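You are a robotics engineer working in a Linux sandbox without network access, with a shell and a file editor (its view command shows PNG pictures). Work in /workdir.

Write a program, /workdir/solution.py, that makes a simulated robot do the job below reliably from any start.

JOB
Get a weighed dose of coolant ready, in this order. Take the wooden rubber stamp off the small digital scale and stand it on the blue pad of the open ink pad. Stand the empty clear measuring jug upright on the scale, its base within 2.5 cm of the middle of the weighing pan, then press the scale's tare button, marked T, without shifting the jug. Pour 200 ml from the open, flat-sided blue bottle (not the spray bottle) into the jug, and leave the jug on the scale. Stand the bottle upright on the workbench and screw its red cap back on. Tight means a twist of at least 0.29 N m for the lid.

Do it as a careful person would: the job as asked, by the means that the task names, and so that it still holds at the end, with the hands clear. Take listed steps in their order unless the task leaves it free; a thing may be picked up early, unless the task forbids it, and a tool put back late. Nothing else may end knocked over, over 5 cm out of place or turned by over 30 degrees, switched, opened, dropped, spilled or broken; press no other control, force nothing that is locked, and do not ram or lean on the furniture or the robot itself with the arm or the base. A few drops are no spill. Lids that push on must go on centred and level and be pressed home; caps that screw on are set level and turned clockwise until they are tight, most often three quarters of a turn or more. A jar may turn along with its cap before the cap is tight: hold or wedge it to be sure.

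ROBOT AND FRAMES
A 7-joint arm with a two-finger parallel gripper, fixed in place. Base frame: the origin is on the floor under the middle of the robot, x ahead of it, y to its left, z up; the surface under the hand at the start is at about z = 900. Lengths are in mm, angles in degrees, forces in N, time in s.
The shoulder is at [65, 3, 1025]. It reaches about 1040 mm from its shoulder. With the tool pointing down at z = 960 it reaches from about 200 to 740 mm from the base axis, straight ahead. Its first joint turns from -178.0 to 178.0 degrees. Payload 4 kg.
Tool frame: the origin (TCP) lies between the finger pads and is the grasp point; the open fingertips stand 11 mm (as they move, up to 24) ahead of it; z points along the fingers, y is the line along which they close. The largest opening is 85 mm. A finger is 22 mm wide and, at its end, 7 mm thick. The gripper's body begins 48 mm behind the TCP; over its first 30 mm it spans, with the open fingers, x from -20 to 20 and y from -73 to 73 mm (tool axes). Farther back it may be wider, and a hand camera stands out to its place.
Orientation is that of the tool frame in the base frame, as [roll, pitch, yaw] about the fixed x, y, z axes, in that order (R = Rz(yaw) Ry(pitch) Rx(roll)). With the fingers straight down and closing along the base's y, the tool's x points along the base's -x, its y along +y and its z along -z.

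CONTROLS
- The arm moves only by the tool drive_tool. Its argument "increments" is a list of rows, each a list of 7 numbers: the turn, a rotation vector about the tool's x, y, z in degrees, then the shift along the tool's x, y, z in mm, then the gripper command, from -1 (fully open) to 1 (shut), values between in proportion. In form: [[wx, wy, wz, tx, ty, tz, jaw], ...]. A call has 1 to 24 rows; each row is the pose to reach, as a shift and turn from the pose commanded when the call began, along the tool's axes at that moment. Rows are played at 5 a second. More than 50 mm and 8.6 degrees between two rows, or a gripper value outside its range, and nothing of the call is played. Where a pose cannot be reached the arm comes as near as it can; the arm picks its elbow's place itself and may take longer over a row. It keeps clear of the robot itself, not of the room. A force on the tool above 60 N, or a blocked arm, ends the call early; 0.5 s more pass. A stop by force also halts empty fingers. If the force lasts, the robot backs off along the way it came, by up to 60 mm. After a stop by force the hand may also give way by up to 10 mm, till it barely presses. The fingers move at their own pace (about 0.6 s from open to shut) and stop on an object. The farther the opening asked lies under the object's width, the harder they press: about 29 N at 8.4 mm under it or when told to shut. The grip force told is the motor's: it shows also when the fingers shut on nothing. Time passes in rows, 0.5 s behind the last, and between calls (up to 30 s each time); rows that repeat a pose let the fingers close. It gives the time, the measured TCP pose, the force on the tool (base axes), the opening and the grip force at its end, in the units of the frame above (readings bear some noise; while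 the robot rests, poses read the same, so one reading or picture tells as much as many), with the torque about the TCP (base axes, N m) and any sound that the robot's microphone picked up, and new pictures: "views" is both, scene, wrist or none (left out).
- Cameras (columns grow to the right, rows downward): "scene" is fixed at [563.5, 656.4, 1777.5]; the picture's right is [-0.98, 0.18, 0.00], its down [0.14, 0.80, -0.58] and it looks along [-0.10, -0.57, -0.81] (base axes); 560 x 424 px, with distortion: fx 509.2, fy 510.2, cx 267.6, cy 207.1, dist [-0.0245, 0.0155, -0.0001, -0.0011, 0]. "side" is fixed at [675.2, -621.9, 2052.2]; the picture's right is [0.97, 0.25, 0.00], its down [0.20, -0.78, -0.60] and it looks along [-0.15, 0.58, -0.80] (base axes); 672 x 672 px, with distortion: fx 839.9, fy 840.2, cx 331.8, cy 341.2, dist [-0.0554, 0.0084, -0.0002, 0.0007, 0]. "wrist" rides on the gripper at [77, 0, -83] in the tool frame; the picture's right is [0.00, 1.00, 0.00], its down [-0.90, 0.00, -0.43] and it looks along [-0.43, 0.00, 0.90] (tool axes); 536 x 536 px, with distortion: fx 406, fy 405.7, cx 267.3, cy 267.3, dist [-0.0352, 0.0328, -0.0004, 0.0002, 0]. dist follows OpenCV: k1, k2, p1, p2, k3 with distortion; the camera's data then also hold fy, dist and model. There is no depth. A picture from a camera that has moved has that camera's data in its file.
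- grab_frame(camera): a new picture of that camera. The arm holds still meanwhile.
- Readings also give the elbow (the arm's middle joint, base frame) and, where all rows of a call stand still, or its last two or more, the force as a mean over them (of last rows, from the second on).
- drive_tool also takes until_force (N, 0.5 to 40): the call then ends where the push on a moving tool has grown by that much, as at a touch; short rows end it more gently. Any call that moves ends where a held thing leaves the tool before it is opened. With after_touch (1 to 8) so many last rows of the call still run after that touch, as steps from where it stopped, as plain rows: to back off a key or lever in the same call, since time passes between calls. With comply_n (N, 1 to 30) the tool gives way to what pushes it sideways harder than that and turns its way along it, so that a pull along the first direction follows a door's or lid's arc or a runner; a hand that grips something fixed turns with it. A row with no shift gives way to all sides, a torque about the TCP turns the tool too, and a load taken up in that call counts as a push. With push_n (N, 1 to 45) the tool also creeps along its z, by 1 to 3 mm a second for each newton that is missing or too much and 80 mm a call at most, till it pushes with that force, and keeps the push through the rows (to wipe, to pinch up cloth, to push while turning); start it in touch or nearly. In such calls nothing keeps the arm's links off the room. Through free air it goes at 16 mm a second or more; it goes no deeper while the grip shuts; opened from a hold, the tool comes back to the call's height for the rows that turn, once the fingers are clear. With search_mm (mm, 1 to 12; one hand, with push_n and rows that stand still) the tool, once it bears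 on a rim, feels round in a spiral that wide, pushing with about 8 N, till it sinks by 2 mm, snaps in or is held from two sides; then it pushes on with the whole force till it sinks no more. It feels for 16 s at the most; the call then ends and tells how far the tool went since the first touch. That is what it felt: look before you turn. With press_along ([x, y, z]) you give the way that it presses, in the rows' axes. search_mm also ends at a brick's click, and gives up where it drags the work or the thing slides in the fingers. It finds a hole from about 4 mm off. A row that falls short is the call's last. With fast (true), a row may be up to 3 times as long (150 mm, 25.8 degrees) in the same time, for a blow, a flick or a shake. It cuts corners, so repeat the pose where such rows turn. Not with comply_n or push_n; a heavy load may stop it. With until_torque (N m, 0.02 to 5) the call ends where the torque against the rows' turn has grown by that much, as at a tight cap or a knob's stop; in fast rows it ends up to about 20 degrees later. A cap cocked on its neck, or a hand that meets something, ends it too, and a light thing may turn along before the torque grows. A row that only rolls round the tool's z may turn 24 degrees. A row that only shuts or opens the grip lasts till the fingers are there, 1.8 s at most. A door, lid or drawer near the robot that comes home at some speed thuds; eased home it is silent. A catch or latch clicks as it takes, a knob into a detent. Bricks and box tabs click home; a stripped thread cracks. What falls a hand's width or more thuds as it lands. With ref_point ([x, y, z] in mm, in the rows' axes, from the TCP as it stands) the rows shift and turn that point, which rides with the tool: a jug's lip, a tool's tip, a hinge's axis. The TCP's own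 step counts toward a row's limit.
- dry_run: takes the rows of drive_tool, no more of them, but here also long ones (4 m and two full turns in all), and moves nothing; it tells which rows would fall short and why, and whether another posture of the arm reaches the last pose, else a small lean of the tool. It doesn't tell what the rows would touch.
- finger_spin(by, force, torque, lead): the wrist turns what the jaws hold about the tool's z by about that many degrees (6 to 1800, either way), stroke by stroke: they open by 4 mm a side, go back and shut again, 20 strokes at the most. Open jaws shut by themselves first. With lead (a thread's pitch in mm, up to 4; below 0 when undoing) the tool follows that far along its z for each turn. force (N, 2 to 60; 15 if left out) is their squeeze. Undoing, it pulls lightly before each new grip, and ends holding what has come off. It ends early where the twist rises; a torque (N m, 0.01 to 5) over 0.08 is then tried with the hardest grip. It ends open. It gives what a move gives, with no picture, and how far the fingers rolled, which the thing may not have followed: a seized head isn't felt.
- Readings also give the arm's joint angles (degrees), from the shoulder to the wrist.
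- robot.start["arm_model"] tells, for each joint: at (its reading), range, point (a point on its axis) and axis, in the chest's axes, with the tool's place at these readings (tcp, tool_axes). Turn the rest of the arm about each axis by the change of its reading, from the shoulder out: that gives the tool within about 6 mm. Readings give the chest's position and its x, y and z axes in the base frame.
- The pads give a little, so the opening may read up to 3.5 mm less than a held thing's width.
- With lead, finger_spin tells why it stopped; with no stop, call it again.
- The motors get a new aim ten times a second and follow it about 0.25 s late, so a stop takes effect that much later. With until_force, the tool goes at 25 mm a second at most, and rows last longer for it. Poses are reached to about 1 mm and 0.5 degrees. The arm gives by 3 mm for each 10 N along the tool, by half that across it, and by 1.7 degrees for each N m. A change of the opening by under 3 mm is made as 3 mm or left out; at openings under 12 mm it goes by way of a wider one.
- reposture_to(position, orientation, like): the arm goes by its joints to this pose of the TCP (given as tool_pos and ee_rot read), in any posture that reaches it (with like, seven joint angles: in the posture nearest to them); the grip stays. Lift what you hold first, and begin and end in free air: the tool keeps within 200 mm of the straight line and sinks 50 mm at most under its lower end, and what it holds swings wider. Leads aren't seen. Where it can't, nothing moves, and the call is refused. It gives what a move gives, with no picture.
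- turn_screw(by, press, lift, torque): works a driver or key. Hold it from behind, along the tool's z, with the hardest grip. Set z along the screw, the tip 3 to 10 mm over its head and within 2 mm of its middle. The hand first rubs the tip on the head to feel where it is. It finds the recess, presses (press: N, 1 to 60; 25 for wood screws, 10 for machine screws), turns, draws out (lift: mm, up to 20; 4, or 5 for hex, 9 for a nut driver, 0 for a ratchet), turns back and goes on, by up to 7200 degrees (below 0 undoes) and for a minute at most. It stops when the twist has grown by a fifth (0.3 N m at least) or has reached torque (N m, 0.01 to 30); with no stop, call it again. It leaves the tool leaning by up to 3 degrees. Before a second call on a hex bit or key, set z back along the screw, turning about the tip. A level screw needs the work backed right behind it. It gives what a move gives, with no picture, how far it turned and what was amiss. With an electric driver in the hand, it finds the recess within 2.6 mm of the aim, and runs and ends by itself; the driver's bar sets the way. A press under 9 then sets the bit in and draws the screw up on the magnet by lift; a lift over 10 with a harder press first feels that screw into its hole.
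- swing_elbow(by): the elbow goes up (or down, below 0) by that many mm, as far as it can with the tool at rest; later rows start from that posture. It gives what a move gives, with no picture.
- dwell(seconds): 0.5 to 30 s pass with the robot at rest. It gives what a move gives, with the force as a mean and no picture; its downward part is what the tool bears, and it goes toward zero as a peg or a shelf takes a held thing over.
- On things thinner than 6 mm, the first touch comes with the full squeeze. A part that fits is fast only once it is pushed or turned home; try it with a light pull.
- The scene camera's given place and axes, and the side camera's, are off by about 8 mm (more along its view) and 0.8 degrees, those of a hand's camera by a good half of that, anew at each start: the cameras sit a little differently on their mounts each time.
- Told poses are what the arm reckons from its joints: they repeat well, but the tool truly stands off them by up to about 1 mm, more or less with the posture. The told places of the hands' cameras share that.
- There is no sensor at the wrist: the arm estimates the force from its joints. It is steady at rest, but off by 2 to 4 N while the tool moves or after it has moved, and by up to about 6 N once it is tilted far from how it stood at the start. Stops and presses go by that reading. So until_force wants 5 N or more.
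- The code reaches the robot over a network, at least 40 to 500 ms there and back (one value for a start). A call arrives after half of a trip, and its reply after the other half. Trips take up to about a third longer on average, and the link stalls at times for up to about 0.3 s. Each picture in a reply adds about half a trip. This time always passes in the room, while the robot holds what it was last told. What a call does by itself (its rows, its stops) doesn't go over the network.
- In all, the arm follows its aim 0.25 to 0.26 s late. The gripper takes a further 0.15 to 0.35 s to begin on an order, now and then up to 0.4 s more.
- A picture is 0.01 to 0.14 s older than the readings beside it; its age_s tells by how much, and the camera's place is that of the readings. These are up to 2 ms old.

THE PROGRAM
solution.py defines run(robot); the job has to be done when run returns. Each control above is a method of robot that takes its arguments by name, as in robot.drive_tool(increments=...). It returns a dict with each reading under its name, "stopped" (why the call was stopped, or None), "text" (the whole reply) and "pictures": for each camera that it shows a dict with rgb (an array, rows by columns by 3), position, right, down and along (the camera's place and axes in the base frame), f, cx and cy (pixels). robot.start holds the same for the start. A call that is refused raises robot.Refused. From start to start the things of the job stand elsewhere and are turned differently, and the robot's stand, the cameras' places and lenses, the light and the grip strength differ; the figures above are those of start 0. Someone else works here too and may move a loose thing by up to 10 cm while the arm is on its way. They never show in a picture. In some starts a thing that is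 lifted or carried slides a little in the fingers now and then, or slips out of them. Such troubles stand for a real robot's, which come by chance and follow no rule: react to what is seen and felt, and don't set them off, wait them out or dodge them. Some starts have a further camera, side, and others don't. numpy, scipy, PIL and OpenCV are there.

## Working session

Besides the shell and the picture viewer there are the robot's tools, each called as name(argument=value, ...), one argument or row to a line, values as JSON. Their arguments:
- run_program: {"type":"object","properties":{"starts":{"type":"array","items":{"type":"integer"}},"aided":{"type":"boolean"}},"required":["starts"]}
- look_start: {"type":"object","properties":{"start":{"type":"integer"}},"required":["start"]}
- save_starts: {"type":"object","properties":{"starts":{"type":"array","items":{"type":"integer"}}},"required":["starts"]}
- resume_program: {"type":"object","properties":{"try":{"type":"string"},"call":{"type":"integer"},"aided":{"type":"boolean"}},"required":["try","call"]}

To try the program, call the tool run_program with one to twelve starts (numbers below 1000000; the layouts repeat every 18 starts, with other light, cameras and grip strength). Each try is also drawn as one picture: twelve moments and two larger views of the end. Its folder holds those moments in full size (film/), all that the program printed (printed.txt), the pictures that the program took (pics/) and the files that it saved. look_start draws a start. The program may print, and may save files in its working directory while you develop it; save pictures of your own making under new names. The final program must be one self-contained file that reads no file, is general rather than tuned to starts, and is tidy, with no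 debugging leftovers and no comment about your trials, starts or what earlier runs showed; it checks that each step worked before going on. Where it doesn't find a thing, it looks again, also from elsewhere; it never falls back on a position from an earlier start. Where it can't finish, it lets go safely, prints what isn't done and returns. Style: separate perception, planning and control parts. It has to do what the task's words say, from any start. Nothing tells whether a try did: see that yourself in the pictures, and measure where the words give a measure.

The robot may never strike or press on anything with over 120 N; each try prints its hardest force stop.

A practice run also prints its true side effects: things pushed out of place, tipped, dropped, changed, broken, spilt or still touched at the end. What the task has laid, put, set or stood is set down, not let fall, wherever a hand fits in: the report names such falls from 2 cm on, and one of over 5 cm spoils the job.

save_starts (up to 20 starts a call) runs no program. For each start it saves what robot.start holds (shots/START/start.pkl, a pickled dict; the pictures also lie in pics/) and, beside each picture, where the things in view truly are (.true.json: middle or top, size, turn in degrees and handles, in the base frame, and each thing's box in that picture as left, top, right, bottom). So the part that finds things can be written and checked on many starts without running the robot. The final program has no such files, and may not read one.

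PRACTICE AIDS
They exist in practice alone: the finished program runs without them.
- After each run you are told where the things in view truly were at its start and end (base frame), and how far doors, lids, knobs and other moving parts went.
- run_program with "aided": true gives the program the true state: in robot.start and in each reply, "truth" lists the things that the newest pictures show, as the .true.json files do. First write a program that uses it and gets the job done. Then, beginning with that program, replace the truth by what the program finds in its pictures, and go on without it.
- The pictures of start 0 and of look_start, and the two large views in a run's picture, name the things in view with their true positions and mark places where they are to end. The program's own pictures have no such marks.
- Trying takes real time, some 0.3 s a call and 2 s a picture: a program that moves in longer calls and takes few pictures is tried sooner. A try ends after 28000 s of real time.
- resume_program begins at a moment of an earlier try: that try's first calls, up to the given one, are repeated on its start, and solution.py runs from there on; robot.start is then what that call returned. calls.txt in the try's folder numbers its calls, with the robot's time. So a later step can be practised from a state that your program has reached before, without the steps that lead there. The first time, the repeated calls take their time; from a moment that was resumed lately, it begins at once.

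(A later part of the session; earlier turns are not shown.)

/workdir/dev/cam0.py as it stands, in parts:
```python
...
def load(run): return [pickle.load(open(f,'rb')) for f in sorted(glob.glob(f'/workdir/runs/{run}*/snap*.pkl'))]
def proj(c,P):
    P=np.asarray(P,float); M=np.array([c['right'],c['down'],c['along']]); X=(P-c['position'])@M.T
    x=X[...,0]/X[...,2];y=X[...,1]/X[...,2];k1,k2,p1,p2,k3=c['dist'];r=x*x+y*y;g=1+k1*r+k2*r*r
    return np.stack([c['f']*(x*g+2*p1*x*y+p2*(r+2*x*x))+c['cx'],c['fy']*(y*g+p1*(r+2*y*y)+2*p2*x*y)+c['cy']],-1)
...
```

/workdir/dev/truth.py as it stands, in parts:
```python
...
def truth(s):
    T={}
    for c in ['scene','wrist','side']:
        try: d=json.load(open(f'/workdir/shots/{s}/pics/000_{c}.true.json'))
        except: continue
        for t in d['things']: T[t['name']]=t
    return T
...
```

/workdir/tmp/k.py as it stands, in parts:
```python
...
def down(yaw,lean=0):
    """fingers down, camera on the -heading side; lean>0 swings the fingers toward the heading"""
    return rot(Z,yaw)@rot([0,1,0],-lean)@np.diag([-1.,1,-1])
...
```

```bash
cd /workdir && python -c "
import sys;sys.path.insert(0,'dev')
from cam0 import *
S=load('009')
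for k,v in S[3]['T'].items(): print(v)
c=S[3]; print({k:v for k,v in c.items() if k not in('rgb','T')})
print(c['R'].T@(c['position']-c['p']), np.array([c['right'],c['down'],c['along']])@c['R'])
"; cat runs/008_start0/printed.txt | tail -32 | cut -c1-200
```

```text
{'name': 'rubber stamp', 'centre': [737.0, 27.0, 953.0], 'size': [62.0, 32.0, 78.0], 'yaw': 1.0, 'tilt': 0, 'foot_top_z': [914.0, 992.0], 'handles': [[737.0, 27.0, 975.0]]}
{'name': 'ink', 'top': [736.0, 27.0, 914.0], 'size': [96.0, 58.0], 'yaw': 0.0}
{'name': 'measuring jug', 'centre': [490.0, -71.0, 990.0], 'size': [173.0, 120.0, 145.0], 'yaw': -5.0, 'tilt': 0, 'foot_top_z': [918.0, 1063.0], 'handles': [[570.0, -78.0, 998.0]]}
{'name': 'bench scale pan', 'top': [464.0, -70.0, 918.0], 'size': [146.0, 140.0], 'yaw': -90.0}
{'name': 'bench scale tare button', 'centre': [360.0, -125.0, 919.0], 'handles': [[360.0, -125.0, 921.0]], 'moves': 'slides', 'axis': [0.0, 0.0, -1.0], 'now': -0.0, 'shut_open': [0.0, 2.0]}
{'name': 'coolant bottle', 'centre': [432.0, 174.0, 1011.0], 'size': [117.0, 58.0, 223.0], 'yaw': 97.0, 'tilt': 0, 'foot_top_z': [900.0, 1123.0]}
{'name': 'workbench top', 'top': [646.0, -20.0, 900.0], 'size': [1888.0, 668.0], 'yaw': -90.0}
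{'name': 'lid', 'centre': [431.0, 175.0, 1141.0], 'size': [40.0, 40.0, 22.0], 'yaw': 15.0, 'tilt': 0, 'foot_top_z': [1130.0, 1152.0]}
{'name': 'folder clamp', 'centre': [637.0, 420.0, 1064.0], 'handles': [[708.0, 420.0, 1080.0]], 'moves': 'turns', 'axis': [0.0, 1.0, 0.0], 'pivot': [626.0, 420.0, 994.0], 'now': 80.0, 'shut_open': [0.0, 80.0]}
{'name': 'folder bending handle', 'centre': [427.0, 420.0, 962.0], 'handles': [[326.0, 420.0, 945.0]], 'moves': 'turns', 'axis': [0.0, 1.0, 0.0], 'pivot': [516.0, 420.0, 980.0], 'now': -0.0, 'shut_open': [0.0, 100.0]}
{'name': 'bench scale', 'centre': [446.0, -70.0, 909.0], 'size': [170.0, 220.0, 18.0], 'yaw': -90.0, 'tilt': 0, 'foot_top_z': [900.0, 918.0]}
{'name': 'press lever', 'centre': [451.0, 715.0, 1243.0], 'handles': [[451.0, 715.0, 1340.0]], 'moves': 'turns', 'axis': [0.0, -1.0, 0.0], 'pivot': [451.0, 715.0, 1110.0], 'now': -0.0, 'shut_open': [0.0, 80.0]}
{'name': 'ink pad', 'centre': [736.0, 63.0, 908.0], 'size': [110.0, 144.0, 16.0], 'yaw': 0.0, 'tilt': 0, 'foot_top_z': [900.0, 916.0]}
{'position': array([ 355.1,  168.4, 1240.6]), 'right': array([-0.0886,  0.996 ,  0.001 ]), 'down': array([0.8971, 0.0794, 0.4346]), 'along': array([ 0.4328,  0.0394, -0.9007]), 'f': 406.0, 'cx': 267.3, 'cy': 267.3, 'fy': 405.7, 'dist': array([-0.0352,  0.0328, -0.0004,  0.0002,  0.    ]), 'model': 'radial', 'age_s': 0.021, 'p': array([ 431.4,  174.7, 1158.1]), 'R': array([[-9.96027412e-01, -8.88942969e-02,  5.21523499e-03],
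       [-8.88930783e-02,  9.96041065e-01,  4.65447323e-04],
       [-5.23596383e-03,  1.22460635e-16, -9.99986292e-01]]), 'cam': 'wrist', 'tag': 'over', 'q': [0.5, 16.3, -35.6, 69.8, 9.6, 96.4, 151.2], 'gap': 39.6}
[ 76.12495091   0.50757614 -82.89972386] [[-2.94713279e-04  9.99932936e-01 -9.98470579e-04]
 [-9.02869852e-01 -6.61413125e-04 -4.29878499e-01]
 [-4.29867019e-01  7.70566293e-04  9.02963146e-01]]
pre 106.2 [420.5, 266.9, 1002.5] [179.1, -82.0, -82.2] F [3.0, 1.2, -0.5] M [-0.18, 0.7, -0.26] gap 85.2 0.0 q [81.4, 75.4, 61.8, 55.5, 13.7, 113.0, -108.4] None
at 108.2 [430.0, 188.4, 991.7] [177.3, -82.3, -80.4] F [2.5, 1.4, -1.9] M [-0.37, 0.66, -0.25] gap 85.2 0.1 q [83.7, 72.8, 63.4, 74.3, 14.1, 97.6, -110.5] None
grip 110.2 [430.2, 188.6, 991.8] [177.2, -82.3, -80.1] F [2.2, 1.9, -2.0] M [-0.38, 0.66, -0.31] gap 57.2 29.2 q [83.7, 72.8, 63.4, 74.4, 14.1, 97.4, -110.5] None
lift 112.0 [430.0, 188.2, 1111.3] [179.0, -81.7, -81.9] F [2.8, 0.2, -12.7] M [-0.35, 0.61, -0.14] gap 57.2 29.0 q [84.4, 62.6, 68.1, 70.8, 22.5, 103.0, -101.5] None
15 115.6 [-173.6, -67.6, -71.1] 15 [1.9, 0.7, -11.7]
30 118.0 [-172.4, -52.5, -71.9] 30 [1.6, -0.6, -12.5]
40 120.0 [-171.7, -42.8, -72.6] 40 [2.6, 1.7, -13.3]
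45 121.5 [-171.0, -37.3, -73.0] 45 [1.6, 0.4, -12.5]
50 122.8 [-171.1, -32.5, -73.0] 50 [1.4, -0.3, -13.0]
53 124.0 [-171.2, -29.5, -72.8] 53 [3.1, -0.5, -13.6]
56 125.3 [-170.8, -26.6, -73.1] 56 [3.3, 0.9, -13.3]
    [3.0, 0.8, -12.8]
59 131.2 [-170.8, -23.1, -73.1] 59 [1.7, 0.4, -13.4]
    [1.6, 0.2, -13.3]
62 137.4 [-170.5, -20.5, -73.3] 62 [2.0, 0.7, -11.0]
    [1.5, 1.0, -11.0]
65 143.4 [-170.7, -17.7, -73.2] 65 [1.1, 0.1, -11.6]
    [0.9, 0.1, -12.1]
67 149.3 [-170.3, -15.6, -73.3] 67 [0.5, -0.6, -11.7]
    [0.6, -0.4, -11.2]
69 155.3 [-170.5, -13.2, -73.2] 69 [1.5, 0.8, -11.8]
    [0.9, 0.6, -12.0]
71 161.3 [-170.3, -11.8, -73.2] 71 [1.3, 0.5, -12.5]
    [1.2, 0.1, -11.6]
73 167.3 [-170.4, -9.2, -73.4] 73 [0.9, -0.1, -12.2]
    [1.0, 0.0, -11.8]
75 173.1 [-170.3, -7.6, -73.4] 75 [1.9, -0.1, -11.4]
    [1.8, -0.2, -11.0]
{'name': 'measuring jug', 'centre': [490.0, -71.0, 990.0], 'size': [173.0, 120.0, 145.0], 'yaw': -5.0, 'tilt': 0, 'foot_top_z': [918.0, 1063.0], 'handles': [[570.0, -78.0, 998.0]]}
```

```bash
mkdir -p /workdir/src && cd /workdir && cat > src/00_head.py <<'EOF'
"""Weigh out a dose of coolant: clear the scale, tare a jug on it, pour, and cap the bottle.

Lengths are in mm, angles in degrees, forces in N and time in s. A frame is a 4 x 4 matrix.
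A thing's frame has its origin in the middle of its foot and its z axis along its height.

The parts of the program:
  geometry    frames and paths
  perception  finds the things in pictures and reads the scale
  planning    the arm's kinematics, clearances, grasps, routes and the pouring poses
  control     moves the arm, meters the dose and does the steps of the job
"""
import itertools
from collections import namedtuple

import cv2
import numpy as np
from numpy.linalg import inv, norm
from scipy.optimize import least_squares
from scipy.spatial.transform import Rotation

# ======================================================================================
# Geometry
# ======================================================================================

UP = np.array([0.0, 0.0, 1.0])
BENCH = 900.0

PAN_HEIGHT = 18.0                           # the scale's origin lies under the middle of its pan
BUTTON = np.array([-104.0, -55.0, 21.0])    # top of the tare button, on the scale
DISPLAY = np.array([-103.5, 1.5, 18.5])     # middle of the display, on the scale
PAD_HEIGHT = 14.0
KNOB_HEIGHT = 61.0                          # middle of the stamp's round knob
JUG_HEIGHT, JUG_RADIUS = 145.0, 60.0        # its handle points along its x
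NECK_HEIGHT, NECK_RADIUS = 210.0, 17.0      # the bottle's flat sides run along its x
CAP_SEAT = 207.5                            # the cap's foot, when set loosely on the neck


def unit(vectors):
    return vectors / np.maximum(norm(vectors, axis=-1, keepdims=True), 1e-9)


def shift(x=0.0, y=0.0, z=0.0):
    frame = np.eye(4)
    frame[:3, 3] = x, y, z
    return frame


def turn(axis, degrees):
    i, j = {"x": (1, 2), "y": (2, 0), "z": (0, 1)}[axis]
    cos, sin = np.cos(np.radians(degrees)), np.sin(np.radians(degrees))
    frame = np.eye(4)
    frame[i, i], frame[i, j], frame[j, i], frame[j, j] = cos, -sin, sin, cos
    return frame


def nudge(values):
    """The frame for a shift (three values) and a rotation vector (three more)."""
    frame = shift(*values[:3])
    frame[:3, :3] = cv2.Rodrigues(np.radians(np.asarray(values[3:], float)))[0]
    return frame


def standing(position, yaw):
    return shift(*position) @ turn("z", yaw)


def hand(yaw, lean=0.0):
    """Fingers down with the camera on the side of `yaw`; `lean` swings the fingers that way."""
    return turn("z", yaw) @ turn("y", -lean) @ turn("x", 180)


def apply(frames, points):
    """Points (n, 3) or one point, carried by one frame or by a stack of frames."""
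    points = np.asarray(points, float)
    origin = frames[..., :3, 3] if points.ndim == 1 else frames[..., None, :3, 3]
    return points @ np.swapaxes(frames[..., :3, :3], -1, -2) + origin


def bearing(vector):
    return np.degrees(np.arctan2(vector[1], vector[0]))


def yaw_of(frame):
    return bearing(frame[:, 0])


def tilt_of(frame):
    return np.degrees(np.arccos(np.clip(frame[2, 2], -1, 1)))


def wrap(degrees, period=360.0):
    return (degrees + period / 2) % period - period / 2


def apart(a, b):
    """The distance and the angle between two frames."""
    cos = (np.trace(a[:3, :3].T @ b[:3, :3]) - 1) / 2
    return norm(a[:3, 3] - b[:3, 3]), np.degrees(np.arccos(np.clip(cos, -1, 1)))


def blend(a, b, shares):
    """The frames that lie these shares of the straight way from a to b."""
    shares = np.asarray(shares, float)[:, None]
    twist = Rotation.from_matrix(a[:3, :3].T @ b[:3, :3]).as_rotvec()
    frames = np.tile(np.eye(4), (len(shares), 1, 1))
    frames[:, :3, :3] = a[:3, :3] @ Rotation.from_rotvec(shares * twist).as_matrix()
    frames[:, :3, 3] = a[:3, 3] + shares * (b[:3, 3] - a[:3, 3])
    return frames


def fill_path(keys, mm=25.0, degrees=7.0, eased=False):
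    """The frames from key to key in steps of about this size, the first key included."""
    path = [keys[0][None]]
    for a, b in zip(keys, keys[1:]):
        distance, angle = apart(a, b)
        steps = max(distance / mm, angle / degrees)
        count = max(1, int(np.ceil(max(steps, 2 * np.sqrt(steps)) if eased else steps)))
        shares = np.arange(1, count + 1) / count
        path.append(blend(a, b, shares ** 2 * (3 - 2 * shares) if eased else shares))
    return np.concatenate(path)


def slab(length, width, corner, z, at=(0.0, 0.0), count=28):
    """Points round a level rectangle with rounded corners."""
    angles = (np.arange(count) + 0.5) * 2 * np.pi / count
    way = np.column_stack([np.cos(angles), np.sin(angles)])
    flat = np.sign(way) * (np.array([length, width]) / 2 - corner) + corner * way + at
    return np.column_stack([flat, np.full(count, float(z))])


def ring(radius, z, at=(0.0, 0.0), count=28):
    return slab(2 * radius, 2 * radius, radius, z, at, count)


EOF
cat > tmp/t1.py <<'EOF'
exec(open('src/00_head.py').read())
np.set_printoptions(precision=1,suppress=True,linewidth=200)
CAM=shift(77,0,-83)@turn('y',-25.46)@turn('z',90)
print(CAM.round(2))
G=shift(-14.5,0,92)@hand(0,82)
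def bottle(t,H,r,back=15):
    up=np.interp(t,[0,30,45,60,90,105],[130,125,112,88,58,45])
    return shift(0,0,163+up)@turn('z',H)@shift(-back)@turn('y',t)@shift(-17,0,-218)@turn('z',r)
def spot(t,H,r):
    X=apply(inv(bottle(t,H,r)@G@CAM),DISPLAY); return X[:2]/X[2],X[2]
for side in (1,-1):
  for H0 in (-90,-20):
    x=[H0,0]
    print('side',side,H0)
    for t in range(45,106,10):
        f=lambda x:np.r_[(spot(t,*x)[0]-[.56*side,-.47])/[.01,.04],(x[0]-H0)/40,x[1]/20]
        x=least_squares(f,x).x
        print('  ',t,x,spot(t,*x)[0]*406+267,spot(t,*x)[1].round())
EOF
python tmp/t1.py
python -c "
import sys;sys.path.insert(0,'dev')
from cam0 import *; from mont import mont; from ba import fixc
x=np.load('tmp/cal0.npy')
S=load('002')+load('005')+load('007')+load('009')
out=[]
B=np.array([432,174,900.]);u=np.array([np.cos(np.radians(97)),np.sin(np.radians(97)),0])
for i,c in enumerate(S):
    if c['cam']!='wrist': continue
    p=proj(c,[B+[0,0,215],B+[0,0,120]]);d=c['position']-B-[0,0,180]
    if (p>0).all() and (p<536).all(): print(i,c['tag'],np.round(np.linalg.norm(d)),'elev',np.degrees(np.arcsin(d[2]/np.linalg.norm(d))).round(),'az',(np.degrees(np.arctan2(d[1],d[0]))-97).round())
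"
```

```text
[[  0.   -0.9  -0.4  77. ]
 [  1.    0.    0.    0. ]
 [  0.   -0.4   0.9 -83. ]
 [  0.    0.    0.    1. ]]
side 1 -90
   45 [-162.    29.3] [494. 103.] 295.0
   55 [-120.1   15.9] [494.3  79.1] 278.0
   65 [-92.1  11.9] [494.3  76.1] 265.0
   75 [-69.6  12.8] [494.3  74.4] 256.0
   85 [-46.6  18. ] [494.3  71.4] 247.0
   95 [-17.9  28.6] [494.3  56.4] 237.0
   105 [-5.3 32.2] [494.2  -5.8] 224.0
side 1 -20
   45 [-155.8   27.3] [494.  107.7] 296.0
   55 [-118.    15.6] [494.2  83.9] 279.0
   65 [-90.8  11.9] [494.3  80. ] 266.0
   75 [-68.4  13.1] [494.3  78.1] 256.0
   85 [-44.9  18.7] [494.3  75.8] 247.0
   95 [-12.7  31.2] [494.2  61.1] 238.0
   105 [-3.2 33.2] [494.2  -5.3] 224.0
side -1 -90
   45 [-174.9  -38. ] [40.  97.2] 295.0
   55 [-122.9  -54.4] [39.9 72.9] 278.0
   65 [-93. -60.] [40.  73.4] 265.0
   75 [-69.6 -59.9] [40.  74.6] 256.0
   85 [-44.8 -55.1] [40.  75.9] 247.0
   95 [ -4.5 -38.5] [39.8 65.1] 238.0
   105 [ -1.6 -34.6] [39.8 -5.1] 224.0
side -1 -20
   45 [151.4 -26.5] [ 40.1 110.3] 296.0
   55 [115.2 -15.5] [39.8 86.4] 279.0
   65 [ 88.5 -12. ] [39.7 82. ] 266.0
   75 [ 66.  -13.3] [39.7 80.1] 256.0
   85 [ 42.2 -19.1] [39.8 78.3] 247.0
   95 [  6.9 -33.2] [39.8 63.6] 238.0
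   105 [  0.5 -33.7] [39.8 -5.2] 224.0
0  319.0 elev 54.0 az -233.0
1  290.0 elev 54.0 az -226.0
6  227.0 elev 82.0 az -233.0
7  205.0 elev 71.0 az 82.0
30 neck 233.0 elev 80.0 az 2.0
31 neck 192.0 elev 66.0 az -1.0
32 neck held 148.0 elev 58.0 az -0.0
35 pre 203.0 elev 32.0 az -0.0
36 pre 179.0 elev 16.0 az -1.0
38 lift 108.0 elev 31.0 az -1.0
66 over 197.0 elev 68.0 az -273.0
67 over 178.0 elev 64.0 az -273.0
68 touch 158.0 elev 61.0 az -272.0
69 turn 158.0 elev 61.0 az 8.0
70 turn 158.0 elev 61.0 az -72.0
71 turn 156.0 elev 61.0 az -151.0
72 turn 155.0 elev 61.0 az -231.0
73 turn 152.0 elev 59.0 az 8.0
74 turn 153.0 elev 59.0 az -71.0
75 turn 152.0 elev 60.0 az -150.0
76 turn 151.0 elev 60.0 az -231.0
```

```bash
cd /workdir && cat > src/20_planning.py <<'EOF'
# ======================================================================================
# Planning
# ======================================================================================

# The room that each thing takes up: boxes (low corner, high corner, radius of the upright
# edges) in the thing's frame. The frame of the sheet folder lies under its red grip and also
# carries what is built in with it: the press, the cabinet and the wall.
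SOLIDS = {
    "scale": [((-128, -85, 0), (92, 85, 19), 15)],
    "stamp": [((-31, -16, 0), (31, 16, 25), 2), ((-17, -17, 25), (17, 17, 78), 17)],
    "pad": [((-55, -108, 0), (55, 108, 16), 2)],
    "jug": [((-55, -55, 0), (55, 55, 70), 55), ((-61, -61, 70), (61, 61, 146), 61),
            ((-74, -15, 120), (-50, 15, 146), 10), ((50, -10, 25), (101, 10, 135), 2)],
    "bottle": [((-59, -29, 0), (59, 29, 165), 12), ((-48, -26, 165), (48, 26, 185), 15),
               ((-32, -23, 185), (32, 23, 200), 20), ((-18, -18, 200), (18, 18, 223), 18)],
    "cap": [((-20, -20, 0), (20, 20, 22), 20)],
    "spray": [((-50, -50, 0), (50, 50, 160), 50), ((-75, -75, 160), (75, 75, 250), 75)],
    "folder": [((168, -140, 0), (338, 140, 100), 2), ((143, -112, 60), (168, 112, 85), 2),
               ((-15, -95, 30), (60, 95, 62), 2), ((60, -95, 40), (148, 95, 76), 2),
               ((273, -115, 90), (323, 115, 205), 2), ((318, -58, 165), (398, 58, 195), 2),
               ((13, 260, 0), (273, 415, 45), 2), ((58, 280, 0), (263, 380, 260), 2),
               ((103, 275, 200), (148, 315, 490), 2), ((493, 50, 0), (654, 460, 330), 2),
               ((654, -1500, 0), (900, 600, 1500), 2)],
}
ROBOT_SOLIDS = [((-95, 140, 700), (-5, 230, 1800), 45)]     # the mast on the robot's stand

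WRIST_CAMERA = shift(77, 0, -83) @ turn("y", -25.46) @ turn("z", 90)
OPEN = 85.0
HOVER = 110.0           # how far before a grasp the hand stops to look
RETREAT = 80.0
ROOM = 22.0             # clearance sought on the way
BODY_GRIP = shift(-14.5, 0, 92) @ hand(0, 82)       # so deep that the palm backs the bottle
SAFE_TILT, FIRST_TILT, LAST_TILT = 25.0, 50.0, 95.0

Plan = namedtuple("Plan", "posture opening grip lead way")
Pour = namedtuple("Pour", "plan side")


class Kinematics:
    """The seven-joint arm. All methods work on stacks of postures."""

    UPPER, FORE, HAND = 420.76, 314.34, 309.5
    LINKS = np.array([[0, 0, 0], [0, -5.38, 0], [0, -6.4, 210.38], [0, 6.38, 210.38],
                      [0, 6.4, 208.44], [0, 0.2, 105.9], [0, 0.15, 167.5], [0, 0, 142.0]])
    AXES = ((2, 1), (1, 1), (2, -1), (1, 1), (2, -1), (1, 1), (2, -1))      # axis and sense
    LOW = np.array([-175, -126, -175, 2, -175, -117, -175.0])
    HIGH = np.array([175, 126, 175, 145, 175, 117, 175.0])
    ELBOW_SWINGS = np.radians(np.arange(-84, 85, 14.0))

    def __init__(self, chest):
        self.shoulder = np.asarray(chest, float) + [60, 0, 0]

    def forward(self, joints):
        """The tool's frame, a point on each joint's axis, and the axes."""
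        angles = np.radians(joints)
        stack = angles.shape[:-1]
        basis = np.tile(np.eye(3), stack + (1, 1))
        point, points, axes = self.shoulder, [], []
        for joint, (axis, sense) in enumerate(self.AXES):
            point = point + basis @ self.LINKS[joint]
            points.append(point)
            axes.append(sense * basis[..., axis])
            cos, sin = np.cos(angles[..., joint, None]), sense * np.sin(angles[..., joint, None])
            i, j = (axis + 1) % 3, (axis + 2) % 3
            basis[..., i], basis[..., j] = (cos * basis[..., i] + sin * basis[..., j],
                                            cos * basis[..., j] - sin * basis[..., i])
        tool = np.tile(np.eye(4), stack + (1, 1))
        tool[..., :3, :3] = basis * [-1, -1, 1]
        tool[..., :3, 3] = point + basis @ self.LINKS[7]
        return tool, np.stack(points, -2), np.stack(axes, -2)

    def postures(self, tools):
        """For each tool frame a choice of postures that reach it; NaN where it is too far."""
        wrist = (tools[..., :3, 3] - self.HAND * tools[..., :3, 2] - self.shoulder)[..., None, :]
        far, out = norm(wrist, axis=-1, keepdims=True), unit(wrist)
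        with np.errstate(invalid="ignore"):
            bend = np.arccos((far ** 2 - self.UPPER ** 2 - self.FORE ** 2) / (2 * self.UPPER * self.FORE))
            rise = np.arccos((far ** 2 + self.UPPER ** 2 - self.FORE ** 2) / (2 * far * self.UPPER))
        above = unit(UP - out * out[..., 2:])
        swings = self.ELBOW_SWINGS[:, None]
        toward_elbow = above * np.cos(swings) + np.cross(out, above) * np.sin(swings)
        hinge = np.cross(toward_elbow, out)

        def link(angle):
            along = out * np.cos(angle) + toward_elbow * np.sin(angle)
            return np.stack([np.cross(hinge, along), hinge, along], -1)

        def zyz(m, flip):
            return (np.arctan2(flip * m[..., 1, 2], flip * m[..., 0, 2]),
                    flip * np.arccos(np.clip(m[..., 2, 2], -1, 1)),
                    np.arctan2(flip * m[..., 2, 1], -flip * m[..., 2, 0]))

        upper = link(rise)
        rest = np.swapaxes(link(rise - bend), -1, -2) @ (tools[..., None, :3, :3] * [-1, -1, 1])
        found = []
        for shoulder_flip, wrist_flip in itertools.product((1, -1), repeat=2):
            (q1, q2, q3), (q5, q6, q7) = zyz(upper, shoulder_flip), zyz(rest, wrist_flip)
            found.append(np.stack([q1, q2, -q3, bend[..., 0] + 0 * q1, -q5, q6, -q7], -1))
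        return np.degrees(np.concatenate(found, -2))

    def slack(self, joints):
        """How far a posture is from the joints' stops and from the arm's full stretch."""
        slack = np.minimum(joints - self.LOW, self.HIGH - joints).min(-1)
        return np.nan_to_num(np.minimum(slack, 0.7 * (joints[..., 3] - 14)), nan=-99.0)

    def track(self, joints, path):
        """The postures that the drive takes along a path, and whether it keeps to the path."""
        lever, trace = 300.0, []
        keeps = np.ones(len(joints), bool)
        for goal in path:
            before = joints
            for _ in range(2):
                tool, points, axes = self.forward(joints)
                twist = np.cross(tool[:, :3, :3], goal[:3, :3], axisa=1, axisb=0).sum(1) / 2
                error = np.hstack([goal[:3, 3] - tool[:, :3, 3], lever * twist])
                effect = np.concatenate([np.cross(axes, tool[:, None, :3, 3] - points), lever * axes], 2)
                gram = np.swapaxes(effect, 1, 2) @ effect + 60 * np.eye(6)
                joints = joints + np.degrees(effect @ np.linalg.solve(gram, error[..., None]))[..., 0]
            keeps &= (norm(error, axis=1) < 12) & (np.abs(joints - before).max(1) < 18)
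            trace.append(joints)
        return np.stack(trace, 1), keeps

    def bearing_to(self, point):
        return bearing(point[:3] - self.shoulder)

    @staticmethod
    def overview(heading):
        """The hand high above everything, its camera looking down."""
        return np.array([heading, 0, 0, 35, 0, 110, 0.0])


def hand_spheres(opening):
    """Spheres (x, y, z, radius) in the tool's frame that enclose the hand."""
    pad, tip = opening / 2 + 2, np.interp(opening, [0, 40, 60, 85], [24, 22, 18, 11])
    paired = [(0, pad, tip - 9, 11), (0, pad + 3, tip - 27, 14), (0, pad + 10, tip - 52, 22),
              (0, pad / 2 + 27, -68, 24), (56, 24, -156, 27)]
    single = [(0, 0, -72, 26), (-36, 0, -104, 26), (82, 0, -102, 23), (55, 0, -115, 20),
              (0, 0, -310, 60)] + [(0, 0, z, 46) for z in range(-125, -280, -36)]
    return np.array(single + [(x, side * y, z, r) for x, y, z, r in paired for side in (1, -1)], float)


def skin(name):
    """Spheres of no size all over a thing, in its frame."""
    points = []
    for low, high, corner in SOLIDS[name]:
        size, middle = np.subtract(high, low), np.add(high, low) / 2
        count = 16 if corner > 30 else 8 if corner > 5 else 4
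        for z in np.linspace(low[2], high[2], 2 + int(size[2] // 60)):
            points.append(slab(size[0], size[1], corner, z, middle[:2], count))
            if size[0] - 2 * corner > 60:
                points.append([[middle[0], low[1], z], [middle[0], high[1], z]])
    return np.pad(np.vstack(points), ((0, 0), (0, 1)))


def stays_clear(room, wanted):
    """Whether clearances along a path reach what is wanted, but for tight places at its ends."""
    steps = np.arange(len(room))
    near_ends = np.minimum(room[0] + 2 * steps, room[-1] + 2 * steps[::-1]) - 4
    return bool((room >= np.minimum(wanted, near_ends)).all())


def at_height(frame, z):
    return shift(z=z - frame[2, 3]) @ frame


class PourArc:
    """The frames of the bottle as it tips with its lip over the jug.

    The held bottle hides all of the hand camera's picture but the upper corners. So as it tips
    it also swings about its lip, to keep the scale's display in the corner given by `side`.
    """

    def __init__(self, scale, jug, grip, side):
        self.rim = apply(jug, (0, 0, JUG_HEIGHT))
        digits = apply(scale, DISPLAY + [0, 5, 0])
        self.tilts = np.arange(FIRST_TILT, LAST_TILT + 1, 5.0)
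        angles, swings = np.array([yaw_of(scale) - 110 * side, 15.0 * side]), []
        for tilt in self.tilts:
            corner = np.array([0.57 * side, np.interp(tilt, [50, 60, 95], [-0.36, -0.42, -0.54])])

            def miss(candidate):
                seen = apply(inv(self._frame(tilt, *candidate) @ grip @ WRIST_CAMERA), digits)
                return seen[:2] / seen[2] - corner

            angles = least_squares(miss, angles).x
            swings.append(angles)
        self.swings = np.array(swings)

    def _frame(self, tilt, heading, roll):
        behind = np.interp(tilt, [25, 45], [70, 15])
        above = np.interp(tilt, [25, 45, 60, 90], [135, 112, 88, 58])
        return (standing(self.rim, heading) @ shift(-behind, 0, above) @ turn("y", tilt)
                @ shift(-NECK_RADIUS, 0, -218) @ turn("z", roll))

    def frame(self, tilt, swung_as_at=None):
        swung = tilt if swung_as_at is None else swung_as_at
        return self._frame(tilt, *(np.interp(swung, self.tilts, column) for column in self.swings.T))

    def frames(self, first, last):
        return [self.frame(tilt) for tilt in np.linspace(first, last, 2 + int(abs(last - first) // 6))]


class Planner:
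    """Chooses grasps and ways among the things in `places`, which the caller keeps up to date."""

    def __init__(self, kinematics, places):
        self.kinematics = kinematics
        self.places = places

    # ---- clearances

    def room(self, centres, radii, ignore=()):
        """The least clearance in each set (last axis but one) of spheres."""
        least = np.full(centres.shape[:-1], 150.0)
        things = [(frame, SOLIDS[name]) for name, frame in self.places.items() if name not in ignore]
        for frame, boxes in things + [(np.eye(4), ROBOT_SOLIDS)]:
            x, y, z = np.moveaxis(apply(inv(frame), centres), -1, 0)
            for low, high, corner in boxes:
                over = np.maximum(low[2] - z, z - high[2])
                ahead = np.maximum(low[0] - x, x - high[0])
                aside = np.maximum(low[1] - y, y - high[1])
                near = np.maximum(np.maximum(ahead, aside), over) < least
                ahead, aside, over = ahead[near] + corner, aside[near] + corner, over[near]
                level = self._box_distance(ahead, aside) - corner
                least[near] = np.minimum(least[near], self._box_distance(level, over))
        return (least - radii).min(-1)

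    @staticmethod
    def _box_distance(a, b):
        return np.hypot(np.maximum(a, 0), np.maximum(b, 0)) + np.minimum(np.maximum(a, b), 0)

    def sweep(self, frames, spheres, ignore=()):
        return self.room(apply(frames, spheres[:, :3]), spheres[:, 3], ignore)

    def arm_room(self, joints, opening, ignore=()):
        """The clearance of the arm's links from the room, and of the hand from the arm."""
        tool, points, _ = self.kinematics.forward(joints)
        shoulder, elbow, wrist = (points[..., i, None, :] for i in (1, 3, 5))
        shares = np.linspace(0, 1, 6)[:, None]
        upper, fore = shoulder + shares * (elbow - shoulder), elbow + shares * (wrist - elbow)
        links = np.concatenate([upper, fore], -2)
        trunk = np.concatenate([upper, shoulder - 70 * UP, shoulder - 140 * UP], -2)
        spheres = hand_spheres(opening)
        gaps = norm(apply(tool, spheres[:, :3])[..., None, :, :] - trunk[..., None, :], axis=-1)
        own = (gaps - spheres[:, 3]).min((-1, -2)) - 55
        return np.minimum.reduce([self.room(links, 52.0, ignore), links[..., 2].min(-1) - 52 - BENCH, own])

    @staticmethod
    def _laden(name, grip, width):
        """The spheres of a thing and of the hand that holds it, in the thing's frame."""
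        spheres = hand_spheres(width)
        return np.vstack([np.column_stack([apply(grip, spheres[:, :3]), spheres[:, 3]]), skin(name)])

    # ---- postures and free travel

    def _rate(self, postures, keys, ignore):
        """For each posture the slack that the joints keep along the keys; -inf where it fails."""
        trace, keeps = self.kinematics.track(postures, fill_path(keys))
        slack = self.kinematics.slack(trace).min(1)
        good = keeps & (slack > 2)
        if good.any():
            good[good] = self.arm_room(trace[good, ::2], 50, ignore).min(1) > 15
        return np.where(good, slack, -np.inf), trace[:, 0]

    def can_follow(self, joints, keys, ignore=()):
        return np.isfinite(self._rate(joints[None], keys, ignore)[0][0])

    def posture_for(self, keys, joints, ignore=()):
        """The best posture in which to begin a path of the tool, or None."""
        choice = self.kinematics.postures(keys[0])
        choice = choice[self.kinematics.slack(choice) > 2]
        if not len(choice):
            return None
        slack, choice = self._rate(choice, keys, ignore)
        elbow = self.kinematics.forward(choice)[1][:, 3, 2]
        merit = np.minimum(slack, 20) + 0.03 * elbow - 0.04 * norm(choice - joints, axis=1)
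        return choice[merit.argmax()] if np.isfinite(merit.max()) else None

    def route(self, start, goal, opening):
        """Postures by which the empty hand gets from one posture to another, or None."""
        spheres = hand_spheres(opening)

        def lifted(joints, share):
            wrist = self.kinematics.forward(joints)[1][5]
            high = self.kinematics.overview(np.clip(self.kinematics.bearing_to(wrist), -85, 85))
            high[6] = joints[6]
            return joints + share * (high - joints)

        def is_free(stops):
            trace = np.vstack([np.linspace(a, b, 2 + int(np.abs(b - a).max() / 3))
                               for a, b in zip(stops, stops[1:])])
            centres = apply(self.kinematics.forward(trace)[0], spheres[:, :3])
            over_clutter = (centres[..., 2] - spheres[:, 3]).min(1) - BENCH - 40
            return (stays_clear(np.minimum(self.room(centres, spheres[:, 3]), over_clutter), 2 * ROOM)
                    and stays_clear(self.arm_room(trace, opening), ROOM))

        shares = sorted(itertools.product((0, 0.25, 0.6, 1), repeat=2), key=sum)
        raised = ([lifted(end, share) for end, share in zip((start, goal), pair) if share] for pair in shares)
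        scatter = np.random.default_rng(0).normal(0, 22, (150, 2, 7))
        random = ([lifted(start, 0.3) + a, lifted(goal, 0.3) + b] for a, b in scatter)
        for vias in itertools.chain(raised, random):
            if all(self.kinematics.slack(via) > 0 for via in vias) and is_free([start, *vias, goal]):
                return [*vias, goal]
        return None

    def _ranked(self, costs, keys, opening, ignore, least_room=3.0):
        """The options whose key frames the hand fits into and the arm reaches, best first."""
        slack = self.kinematics.slack(self.kinematics.postures(keys)).max(-1).min(-1)
        room = np.full(len(keys), -np.inf)
        room[slack > 2] = self.sweep(keys[slack > 2], hand_spheres(opening), ignore).min(-1, initial=99)
        total = np.asarray(costs) + 1.5 * np.maximum(25 - room, 0) + 1.5 * np.maximum(15 - slack, 0)
        return [i for i in np.argsort(total) if room[i] > least_room]

    def viewpoint(self, point, joints, distance, swing=0.0, ignore=()):
        """A posture from which the hand's camera has a free view of a point, or None."""
        heading = self.kinematics.bearing_to(point) + swing
        options = list(itertools.product(range(-80, 81, 20), (10, 22, 35, 50, 65), (1, 0.8)))
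        tools = np.array([hand(heading + yaw, lean) for yaw, lean, _ in options])
        for tool, (_, _, share) in zip(tools, options):
            tool[:3, 3] = point - apply(tool @ WRIST_CAMERA, share * distance * np.array([0, -0.12, 1]))
        costs = [0.2 * abs(yaw) + 0.4 * abs(lean - 25) + 60 * (1 - share) for yaw, lean, share in options]
        for i in self._ranked(costs, tools[:, None], OPEN, (), 2 * ROOM):
            sight = np.linspace(point, apply(tools[i], WRIST_CAMERA[:3, 3]), 12)[2:]
            posture = self.posture_for([tools[i]], joints)
            if posture is not None and self.room(sight, 0.0, ignore) > 15:
                return posture
        return None

    # ---- carrying

    def _way_out(self, name, start, spheres):
        """Frames that bring a standing thing out from under or beside its neighbours."""
        low, best = shift(z=9) @ start, (-np.inf, [])
        ignore = (name, "scale", "pad") if start[2, 3] > BENCH + 5 else (name,)
        for reach, angle in [(0, 0), *itertools.product((50, 100, 150), range(0, 360, 24))]:
            out = shift(*reach * turn("z", angle)[:3, 0]) @ low
            slide = self.sweep(fill_path([low, out], 15), spheres, ignore)
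            rise = self.sweep(fill_path([out, shift(z=70) @ out], 15), spheres, ignore).min()
            if not reach and rise > 15:
                return []
            merit = (min(rise, ROOM) + 3 * min(slide.min() - min(slide[0], ROOM), 0)
                     + 0.5 * np.minimum(slide[:4], ROOM).mean() - 0.03 * reach)
            best = max(best, (merit, [low, out] if reach else []), key=lambda pair: pair[0])
        return best[1]

    def carry(self, name, grip, width, start, end):
        """Frames by which a held thing gets from `start` to `end`, which is in free air."""
        spheres = self._laden(name, grip, width)
        out = self._way_out(name, start, spheres)
        start = out[-1] if out else start
        across = unit(np.cross(UP, end[:3, 3] - start[:3, 3]))
        detours = [(0.5, 0), *itertools.product((0.5, 0.25, 0.75), (70, -70, 150, -150, 240, -240))]
        ways = sorted(itertools.product((55, 110, 180, 260), detours), key=lambda w: 1.3 * w[0] + abs(w[1][1]))
        for height, (share, offset) in ways:
            up = at_height(start, max(BENCH + height, start[2, 3] + 35))
            over = at_height(end, max(BENCH + height, end[2, 3]))
            vias = [shift(*offset * across) @ blend(up, over, [share])[0]] if offset else []
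            way = [up, *vias, over] + ([end] if over[2, 3] > end[2, 3] + 1 else [])
            rise = self.sweep(fill_path([start, up]), spheres, (name,))
            room = self.sweep(fill_path(way), spheres, (name,))
            if rise.min() > min(rise[0], 10) - 3 and room.min() > 5 and stays_clear(room, ROOM):
                return out + way
        return None

    def transfer(self, name, options, opening, width, joints, above=70.0):
        """The best plan for one of the options (cost, grip, goal) to move a thing, or None."""
        start = self.places[name]
        costs, grips, goals = (np.array(column) for column in zip(*options))
        keys = np.stack([start @ grips @ shift(z=-HOVER), start @ grips, shift(z=above) @ goals @ grips,
                         goals @ grips, goals @ grips @ shift(z=-RETREAT)], 1)
        for i in self._ranked(costs, keys, opening, (name,))[:25]:
            if self.posture_for(keys[i], joints, (name,)) is None:
                continue
            way = self.carry(name, grips[i], width, start, shift(z=above) @ goals[i])
            if way is None:
                continue
            posture = self.posture_for([*keys[i, :2], *(way @ grips[i]), *keys[i, 3:]], joints, (name,))
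            if posture is not None:
                return Plan(posture, opening, grips[i], [], [*way, goals[i]])
        return None

    # ---- the steps of the job

    def stamp_to_pad(self, joints):
        """Take the stamp by its knob, and stand it lengthwise on the pad."""
        start, options = self.places["stamp"], []
        for flip in (0, 180):
            goal = self.places["pad"] @ standing((0, 0, PAD_HEIGHT), flip)
            for yaw, lean in itertools.product(range(0, 360, 15), (0, 12, 24, 36, 45)):
                grip = shift(z=KNOB_HEIGHT) @ hand(yaw, lean) @ shift(z=-3)
                options.append((0.6 * lean + 0.1 * apart(start, goal)[1] + self._awkward(goal @ grip), grip, goal))
        return self.transfer("stamp", options, 65.0, 31.0, joints)

    def jug_to_scale(self, joints):
        """Pinch the jug's rim clear of handle and spout; stand it with the handle off the keys."""
        start, options = self.places["jug"], []
        turns = {0, 35, -35, round(np.clip(wrap(yaw_of(start) - yaw_of(self.places["scale"])), -50, 50))}
        for place, facing, lean in itertools.product((45, 60, 75, 90, 105, 120, 135), (90, -90), (0, 12, 24, 35)):
            for side, handle in itertools.product((1, -1), turns):
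                grip = (turn("z", side * place) @ shift(JUG_RADIUS - 2, 0, JUG_HEIGHT - 15) @ turn("y", 4)
                        @ hand(facing, lean) @ shift(z=-6))
                goal = self.places["scale"] @ standing((0, 0, PAN_HEIGHT), handle)
                cost = 0.4 * lean + 0.2 * abs(place - 90) + 0.3 * abs(handle) + self._awkward(start @ grip)
                options.append((cost, grip, goal))
        return self.transfer("jug", options, 42.0, 6.0, joints, above=45.0)

    def bottle_to(self, goal, joints):
        """Take the bottle by its neck from above, and stand it at the goal."""
        start, options = self.places["bottle"], []
        for end, yaw, lean in itertools.product((goal, goal @ turn("z", 180)), range(0, 360, 15), (0, 12, 24)):
            grip = shift(z=NECK_HEIGHT + 5) @ hand(yaw, lean) @ shift(z=-8)
            options.append((lean + 0.1 * apart(start, end)[1] + self._awkward(start @ grip), grip, end))
        return self.transfer("bottle", options, 65.0, 34.0, joints, above=35.0)

    def cap_to_neck(self, joints):
        """Take the cap squarely from above, and bring it over the bottle's neck."""
        start, options = self.places["cap"], []
        neck = apply(self.places["bottle"], (0, 0, CAP_SEAT + 40))
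        for yaw in range(0, 360, 10):
            grip = shift(z=29) @ hand(yaw)
            options.append((self._awkward(start @ grip), grip, standing(neck, yaw_of(start))))
        costs, grips, goals = (np.array(column) for column in zip(*options))
        keys = np.stack([start @ grips @ shift(z=-HOVER), start @ grips], 1)
        for i in self._ranked(costs, keys, 62.0, ("cap",)):
            way = self.carry("cap", grips[i], 40.0, start, goals[i])
            posture = way and self.posture_for([*keys[i], *(way @ grips[i])], joints, ("cap",))
            if posture is not None:
                return Plan(posture, 62.0, grips[i], [], way)
        return None

    def _awkward(self, tool):
        """A small cost for a hand that is turned with its camera toward the robot."""
        return 0.05 * abs(wrap(yaw_of(tool) - self.kinematics.bearing_to(tool[:3, 3])))

    def press(self, joints):
        """A posture, and the frame on the scale in which the shut fingers touch the tare button."""
        away = bearing(BUTTON)
        options = list(itertools.product(range(0, 360, 15), (0, 8, 16)))
        touches = np.array([shift(*BUTTON) @ turn("z", away) @ turn("y", lean) @ hand(yaw) @ shift(z=-24)
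                            for yaw, lean in options])
        tools = self.places["scale"] @ touches
        keys = np.stack([tools @ shift(z=-HOVER), tools @ shift(z=-HOVER / 2), tools], 1)
        costs = [0.5 * lean + 2 * self._awkward(tool) for (_, lean), tool in zip(options, tools)]
        for i in self._ranked(costs, keys, 0.0, ("scale",), 12.0):
            posture = self.posture_for(keys[i], joints)
            if posture is not None:
                return Plan(posture, 0.0, touches[i], [], [])
        return None

    def _body_keys(self, bottles):
        """From above and behind a bottle, down, and forward round its body."""
        grasp = bottles @ BODY_GRIP
        hover = grasp @ shift(z=-HOVER)
        return np.stack([shift(z=130) @ hover @ turn("y", -15), hover, grasp], -3)

    def _suits_capping(self, spots):
        """Whether an upright hand can work above these spots, with room for a bottle to turn."""
        tools = np.array([shift(*spot) @ shift(z=CAP_SEAT + 70) @ hand(self.kinematics.bearing_to(spot))
                          for spot in spots])
        column = spots[:, None] + np.outer([10, 70, 140], UP)
        return ((self.kinematics.slack(self.kinematics.postures(tools)).max(-1) > 6)
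                & (self.room(column, 0.0, ("bottle",)) > 72)
                & (norm(spots - self.places["cap"][:3, 3], axis=1) > 110))

    def pour_from(self, bottles, joints, costs=None):
        """Pours, best first, for those frames of the bottle at which the hand can take its body."""
        bottles = np.array(bottles)
        costs = np.zeros(len(bottles)) if costs is None else costs
        keys = self._body_keys(bottles)
        arcs = {side: PourArc(self.places["scale"], self.places["jug"], BODY_GRIP, side) for side in (1, -1)}
        for i in self._ranked(costs, keys, OPEN, ("bottle",), 15.0)[:40]:
            for side in sorted(arcs, key=lambda s: apart(arcs[s].frame(SAFE_TILT), bottles[i])[0]):
                tipping = arcs[side].frames(SAFE_TILT, LAST_TILT)
                lifted = shift(z=110) @ keys[i, 2]
                if self.posture_for([*keys[i], lifted, *(tipping @ BODY_GRIP)], joints, ("bottle",)) is None:
                    continue
                way = self.carry("bottle", BODY_GRIP, 57.0, bottles[i], tipping[0])
                posture = way and self.posture_for([*keys[i], *((way + tipping[1:]) @ BODY_GRIP)], joints, ("bottle",))
                if posture is not None:
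                    yield bottles[i], Pour(Plan(posture, OPEN, BODY_GRIP, [keys[i, 0]], way), side)
                    break

    def pour(self, joints):
        """The bottle's frame and a pour for it where it stands, or None."""
        bottle = self.places["bottle"]
        if not self._suits_capping(bottle[None, :3, 3])[0]:
            return None
        return next(self.pour_from([bottle, bottle @ turn("z", 180)], joints), None)

    def restand_bottle(self, is_bare, joints):
        """A plan that stands the bottle where it can be poured from and capped, or None."""
        here = self.places["bottle"]
        steps = np.arange(-400, 401, 25.0)
        spots = here[:3, 3] + [(x, y, 0) for x in steps for y in steps]
        spots = spots[[is_bare(spot, 70) for spot in spots]]
        for wobble in ring(8, 0, count=4):
            spots = spots[self._suits_capping(spots + wobble)] if len(spots) else spots
        spots = spots[np.argsort(norm(spots - here[:3, 3], axis=1))[:40]]
        goals = [standing(spot, yaw) for spot in spots for yaw in range(0, 360, 15)]
        costs = [0.04 * apart(here, goal)[0] for goal in goals]
        for goal, _ in self.pour_from(goals, joints, costs) if goals else ():
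            plan = self.bottle_to(goal, joints)
            if plan is not None:
                return plan
        return None


EOF
cat > dev/world.py <<'EOF'
"""true places for a start, as the program's frames"""
import sys; sys.path.insert(0,'/workdir/dev')
import numpy as np
def places_from(T,ns):
    standing,shift,apply=ns['standing'],ns['shift'],ns['apply']
    P={}
    def foot(t): return [t['centre'][0],t['centre'][1],t['foot_top_z'][0]]
    if 'bench scale pan' in T: t=T['bench scale pan']; P['scale']=standing([*t['top'][:2],900],t['yaw']+90)
    elif 'bench scale' in T: t=T['bench scale']; P['scale']=standing(foot(t),t['yaw']+90)@shift(18)
    if 'rubber stamp' in T: t=T['rubber stamp']; P['stamp']=standing(foot(t),t['yaw'])
    if 'ink' in T: t=T['ink']; P['pad']=standing([*t['top'][:2],900],t['yaw'])
    if 'measuring jug' in T: t=T['measuring jug']; P['jug']=standing(foot(t),t['yaw'])@shift(-14)
    if 'coolant bottle' in T: t=T['coolant bottle']; P['bottle']=standing(foot(t),t['yaw'])
    if 'lid' in T: t=T['lid']; P['cap']=standing(foot(t),0)
    if 'folder bending handle' in T:
        t=T['folder bending handle']; a=t['axis']; P['folder']=standing([*t['handles'][0][:2],900],np.degrees(np.arctan2(a[1],a[0]))-90)
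    return P
def full(T,ns):
    P=places_from(T,ns); S=P['scale']; shift=ns['shift']
    P.setdefault('cap',S@shift(-84,340)); P.setdefault('folder',S@shift(-138,490)); P['spray']=S@shift(430,-170); P.setdefault('stamp',S@shift(0,0,18))
    return P
def lib(*parts):
    ns={}
    import glob
    for f in sorted(glob.glob('/workdir/src/*.py')):
        if not parts or any(p in f for p in parts): exec(compile(open(f).read(),f,'exec'),ns)
    return ns
EOF
cat > dev/tplan.py <<'EOF'
import sys,time; sys.path.insert(0,'/workdir/dev')
from world import *; from truth import *
ns=lib('00','20'); globals().update(ns)
np.set_printoptions(precision=0,suppress=True,linewidth=200)
def go(s):
    P=full(truth(s),ns); K=Kinematics([0,0,1024.8]); pl=Planner(K,P); q=K.overview(0); out=[]
    def do(tag,f):
        nonlocal q
        t=time.time(); r=f(); 
        plan=r if isinstance(r,Plan) or r is None else r[1].plan
        x=''
        if plan is not None:
            ro=pl.route(q,plan.posture,85); x=f'r{len(ro) if ro else None} w{len(plan.way)} l{180-tilt_of(plan.grip):.0f}'; q=plan.posture
            if plan.way: x+=f' h{max(w[2,3] for w in plan.way)-900:.0f}'
        out.append(f'{tag}:{"ok" if r is not None else "NONE"} {x} {time.time()-t:.1f}s |'); return r
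    p=do('stamp',lambda:pl.stamp_to_pad(q)); P['stamp']=P['pad']@shift(z=14)
    p=do('jug',lambda:pl.jug_to_scale(q)); P['jug']=p.way[-1] if p else P['scale']@shift(z=18)
    do('press',lambda:pl.press(q))
    r=do('pour',lambda:pl.pour(q))
    if r is None:
        Si=inv(P['scale'])
        def bare(p,r):
            x,y,_=apply(Si,p); return x-r>-152 and y-r>-170
        p=do('restand',lambda:pl.restand_bottle(bare,q))
        if p:
            P['bottle']=p.way[-1]; r=do('pour',lambda:pl.pour(q))
    if r: b=inv(P['scale'])@r[0]; out.append(f'{b[:2,3]} {yaw_of(b):.0f} side {r[1].side}')
    do('cap',lambda:pl.cap_to_neck(q))
    print(s,*out,flush=True)
for s in [int(a) for a in sys.argv[1:]] or range(18): go(s)
EOF
timeout 550 python dev/tplan.py
```

```text
0 stamp:ok r1 w3 l12 h84 0.1s | jug:ok r1 w5 l24 h63 0.2s | press:ok r2 w0 l16 0.0s | pour:NONE  0.0s | restand:ok r2 w4 l12 h55 0.2s | pour:ok r2 w2 l82 h108 0.1s | [ -7. 244.] -30 side 1 cap:ok r3 w3 l0 h260 0.1s |
1 stamp:ok r1 w3 l36 h84 0.1s | jug:ok r1 w3 l13 h63 0.1s | press:ok r2 w0 l8 0.0s | pour:NONE  0.0s | restand:NONE  2.6s | cap:NONE  0.0s |
2 stamp:ok r1 w3 l0 h84 0.1s | jug:ok r1 w6 l35 h110 2.3s | press:ok r2 w0 l16 0.0s | pour:NONE  0.0s | restand:ok r2 w4 l0 h55 0.2s | pour:ok r2 w2 l82 h108 0.1s | [-31. 214.] -45 side 1 cap:ok r2 w3 l0 h260 0.1s |
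3 stamp:ok r1 w3 l24 h84 0.1s | jug:ok r1 w3 l13 h63 0.1s | press:ok r3 w0 l8 0.1s | pour:NONE  0.0s | restand:NONE  1.5s | cap:NONE  2.3s |
4 stamp:ok r1 w3 l36 h84 0.1s | jug:ok r3 w4 l24 h63 0.1s | press:ok r2 w0 l16 0.0s | pour:NONE  0.0s | restand:NONE  2.5s | cap:NONE  2.5s |
5 stamp:ok r2 w3 l36 h84 0.1s | jug:ok r1 w3 l13 h63 0.1s | press:ok r2 w0 l8 0.0s | pour:NONE  0.1s | restand:NONE  2.6s | cap:ok r3 w3 l0 h260 0.1s |
6 stamp:ok r2 w3 l45 h84 0.1s | jug:ok r2 w4 l13 h63 0.1s | press:ok r2 w0 l16 0.0s | pour:NONE  0.0s | restand:NONE  2.5s | cap:ok r3 w3 l0 h260 0.1s |
7 stamp:ok r1 w3 l0 h84 0.1s | jug:ok r1 w5 l35 h63 0.5s | press:NONE  0.0s | pour:NONE  0.0s | restand:ok r2 w6 l12 h55 0.6s | pour:ok r1 w3 l82 h260 0.2s | [  2. 250.] 135 side -1 cap:ok r1 w5 l0 h260 0.2s |
8 stamp:ok r1 w3 l36 h84 0.1s | jug:ok r1 w3 l24 h63 0.1s | press:ok r2 w0 l16 0.0s | pour:NONE  0.0s | restand:NONE  2.4s | cap:ok r3 w3 l0 h260 0.2s |
9 stamp:ok r1 w3 l0 h84 0.1s | jug:ok r2 w6 l35 h110 0.4s | press:ok r2 w0 l16 0.0s | pour:NONE  0.0s | restand:NONE  1.1s | cap:ok r3 w3 l0 h260 0.1s |
10 stamp:ok r1 w3 l24 h84 0.1s | jug:ok r2 w5 l35 h63 1.2s | press:ok r3 w0 l16 0.0s | pour:NONE  0.0s | restand:NONE  1.8s | cap:ok r3 w5 l0 h260 0.4s |
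11 stamp:ok r1 w3 l24 h84 0.1s | jug:ok r2 w4 l24 h63 0.1s | press:ok r2 w0 l16 0.0s | pour:NONE  0.0s | restand:NONE  2.5s | cap:ok r3 w3 l0 h260 0.1s |
12 stamp:ok r1 w3 l24 h84 0.1s | jug:ok r1 w5 l24 h63 0.2s | press:ok r2 w0 l16 0.0s | pour:NONE  0.0s | restand:NONE  1.7s | cap:ok r3 w3 l0 h260 0.1s |
13 stamp:ok r1 w3 l0 h84 0.1s | jug:ok r1 w7 l24 h110 0.2s | press:ok r3 w0 l8 0.1s | pour:NONE  0.0s | restand:NONE  2.3s | cap:NONE  2.1s |
14 stamp:ok r1 w3 l12 h84 0.1s | jug:ok r2 w5 l13 h180 0.2s | press:ok r2 w0 l16 0.0s | pour:NONE  0.0s | restand:NONE  2.4s | cap:ok r3 w3 l0 h260 0.1s |
15 stamp:ok r1 w3 l24 h84 0.1s | jug:ok r1 w5 l13 h63 0.2s | press:ok r2 w0 l16 0.0s | pour:NONE  0.0s | restand:NONE  2.3s | cap:NONE  0.0s |
16 stamp:ok r1 w3 l24 h84 0.1s | jug:ok r2 w6 l24 h63 0.2s | press:ok r2 w0 l16 0.0s | pour:NONE  0.0s | restand:ok r2 w4 l12 h55 0.2s | pour:ok r2 w3 l82 h108 0.1s | [-72. 174.] -60 side 1 cap:ok r2 w3 l0 h260 0.1s |
17 stamp:ok r1 w3 l36 h84 0.1s | jug:ok r2 w4 l24 h63 0.2s | press:ok r3 w0 l16 0.0s | pour:NONE  0.0s | restand:NONE  2.4s | cap:ok r3 w3 l0 h260 0.1s |
```

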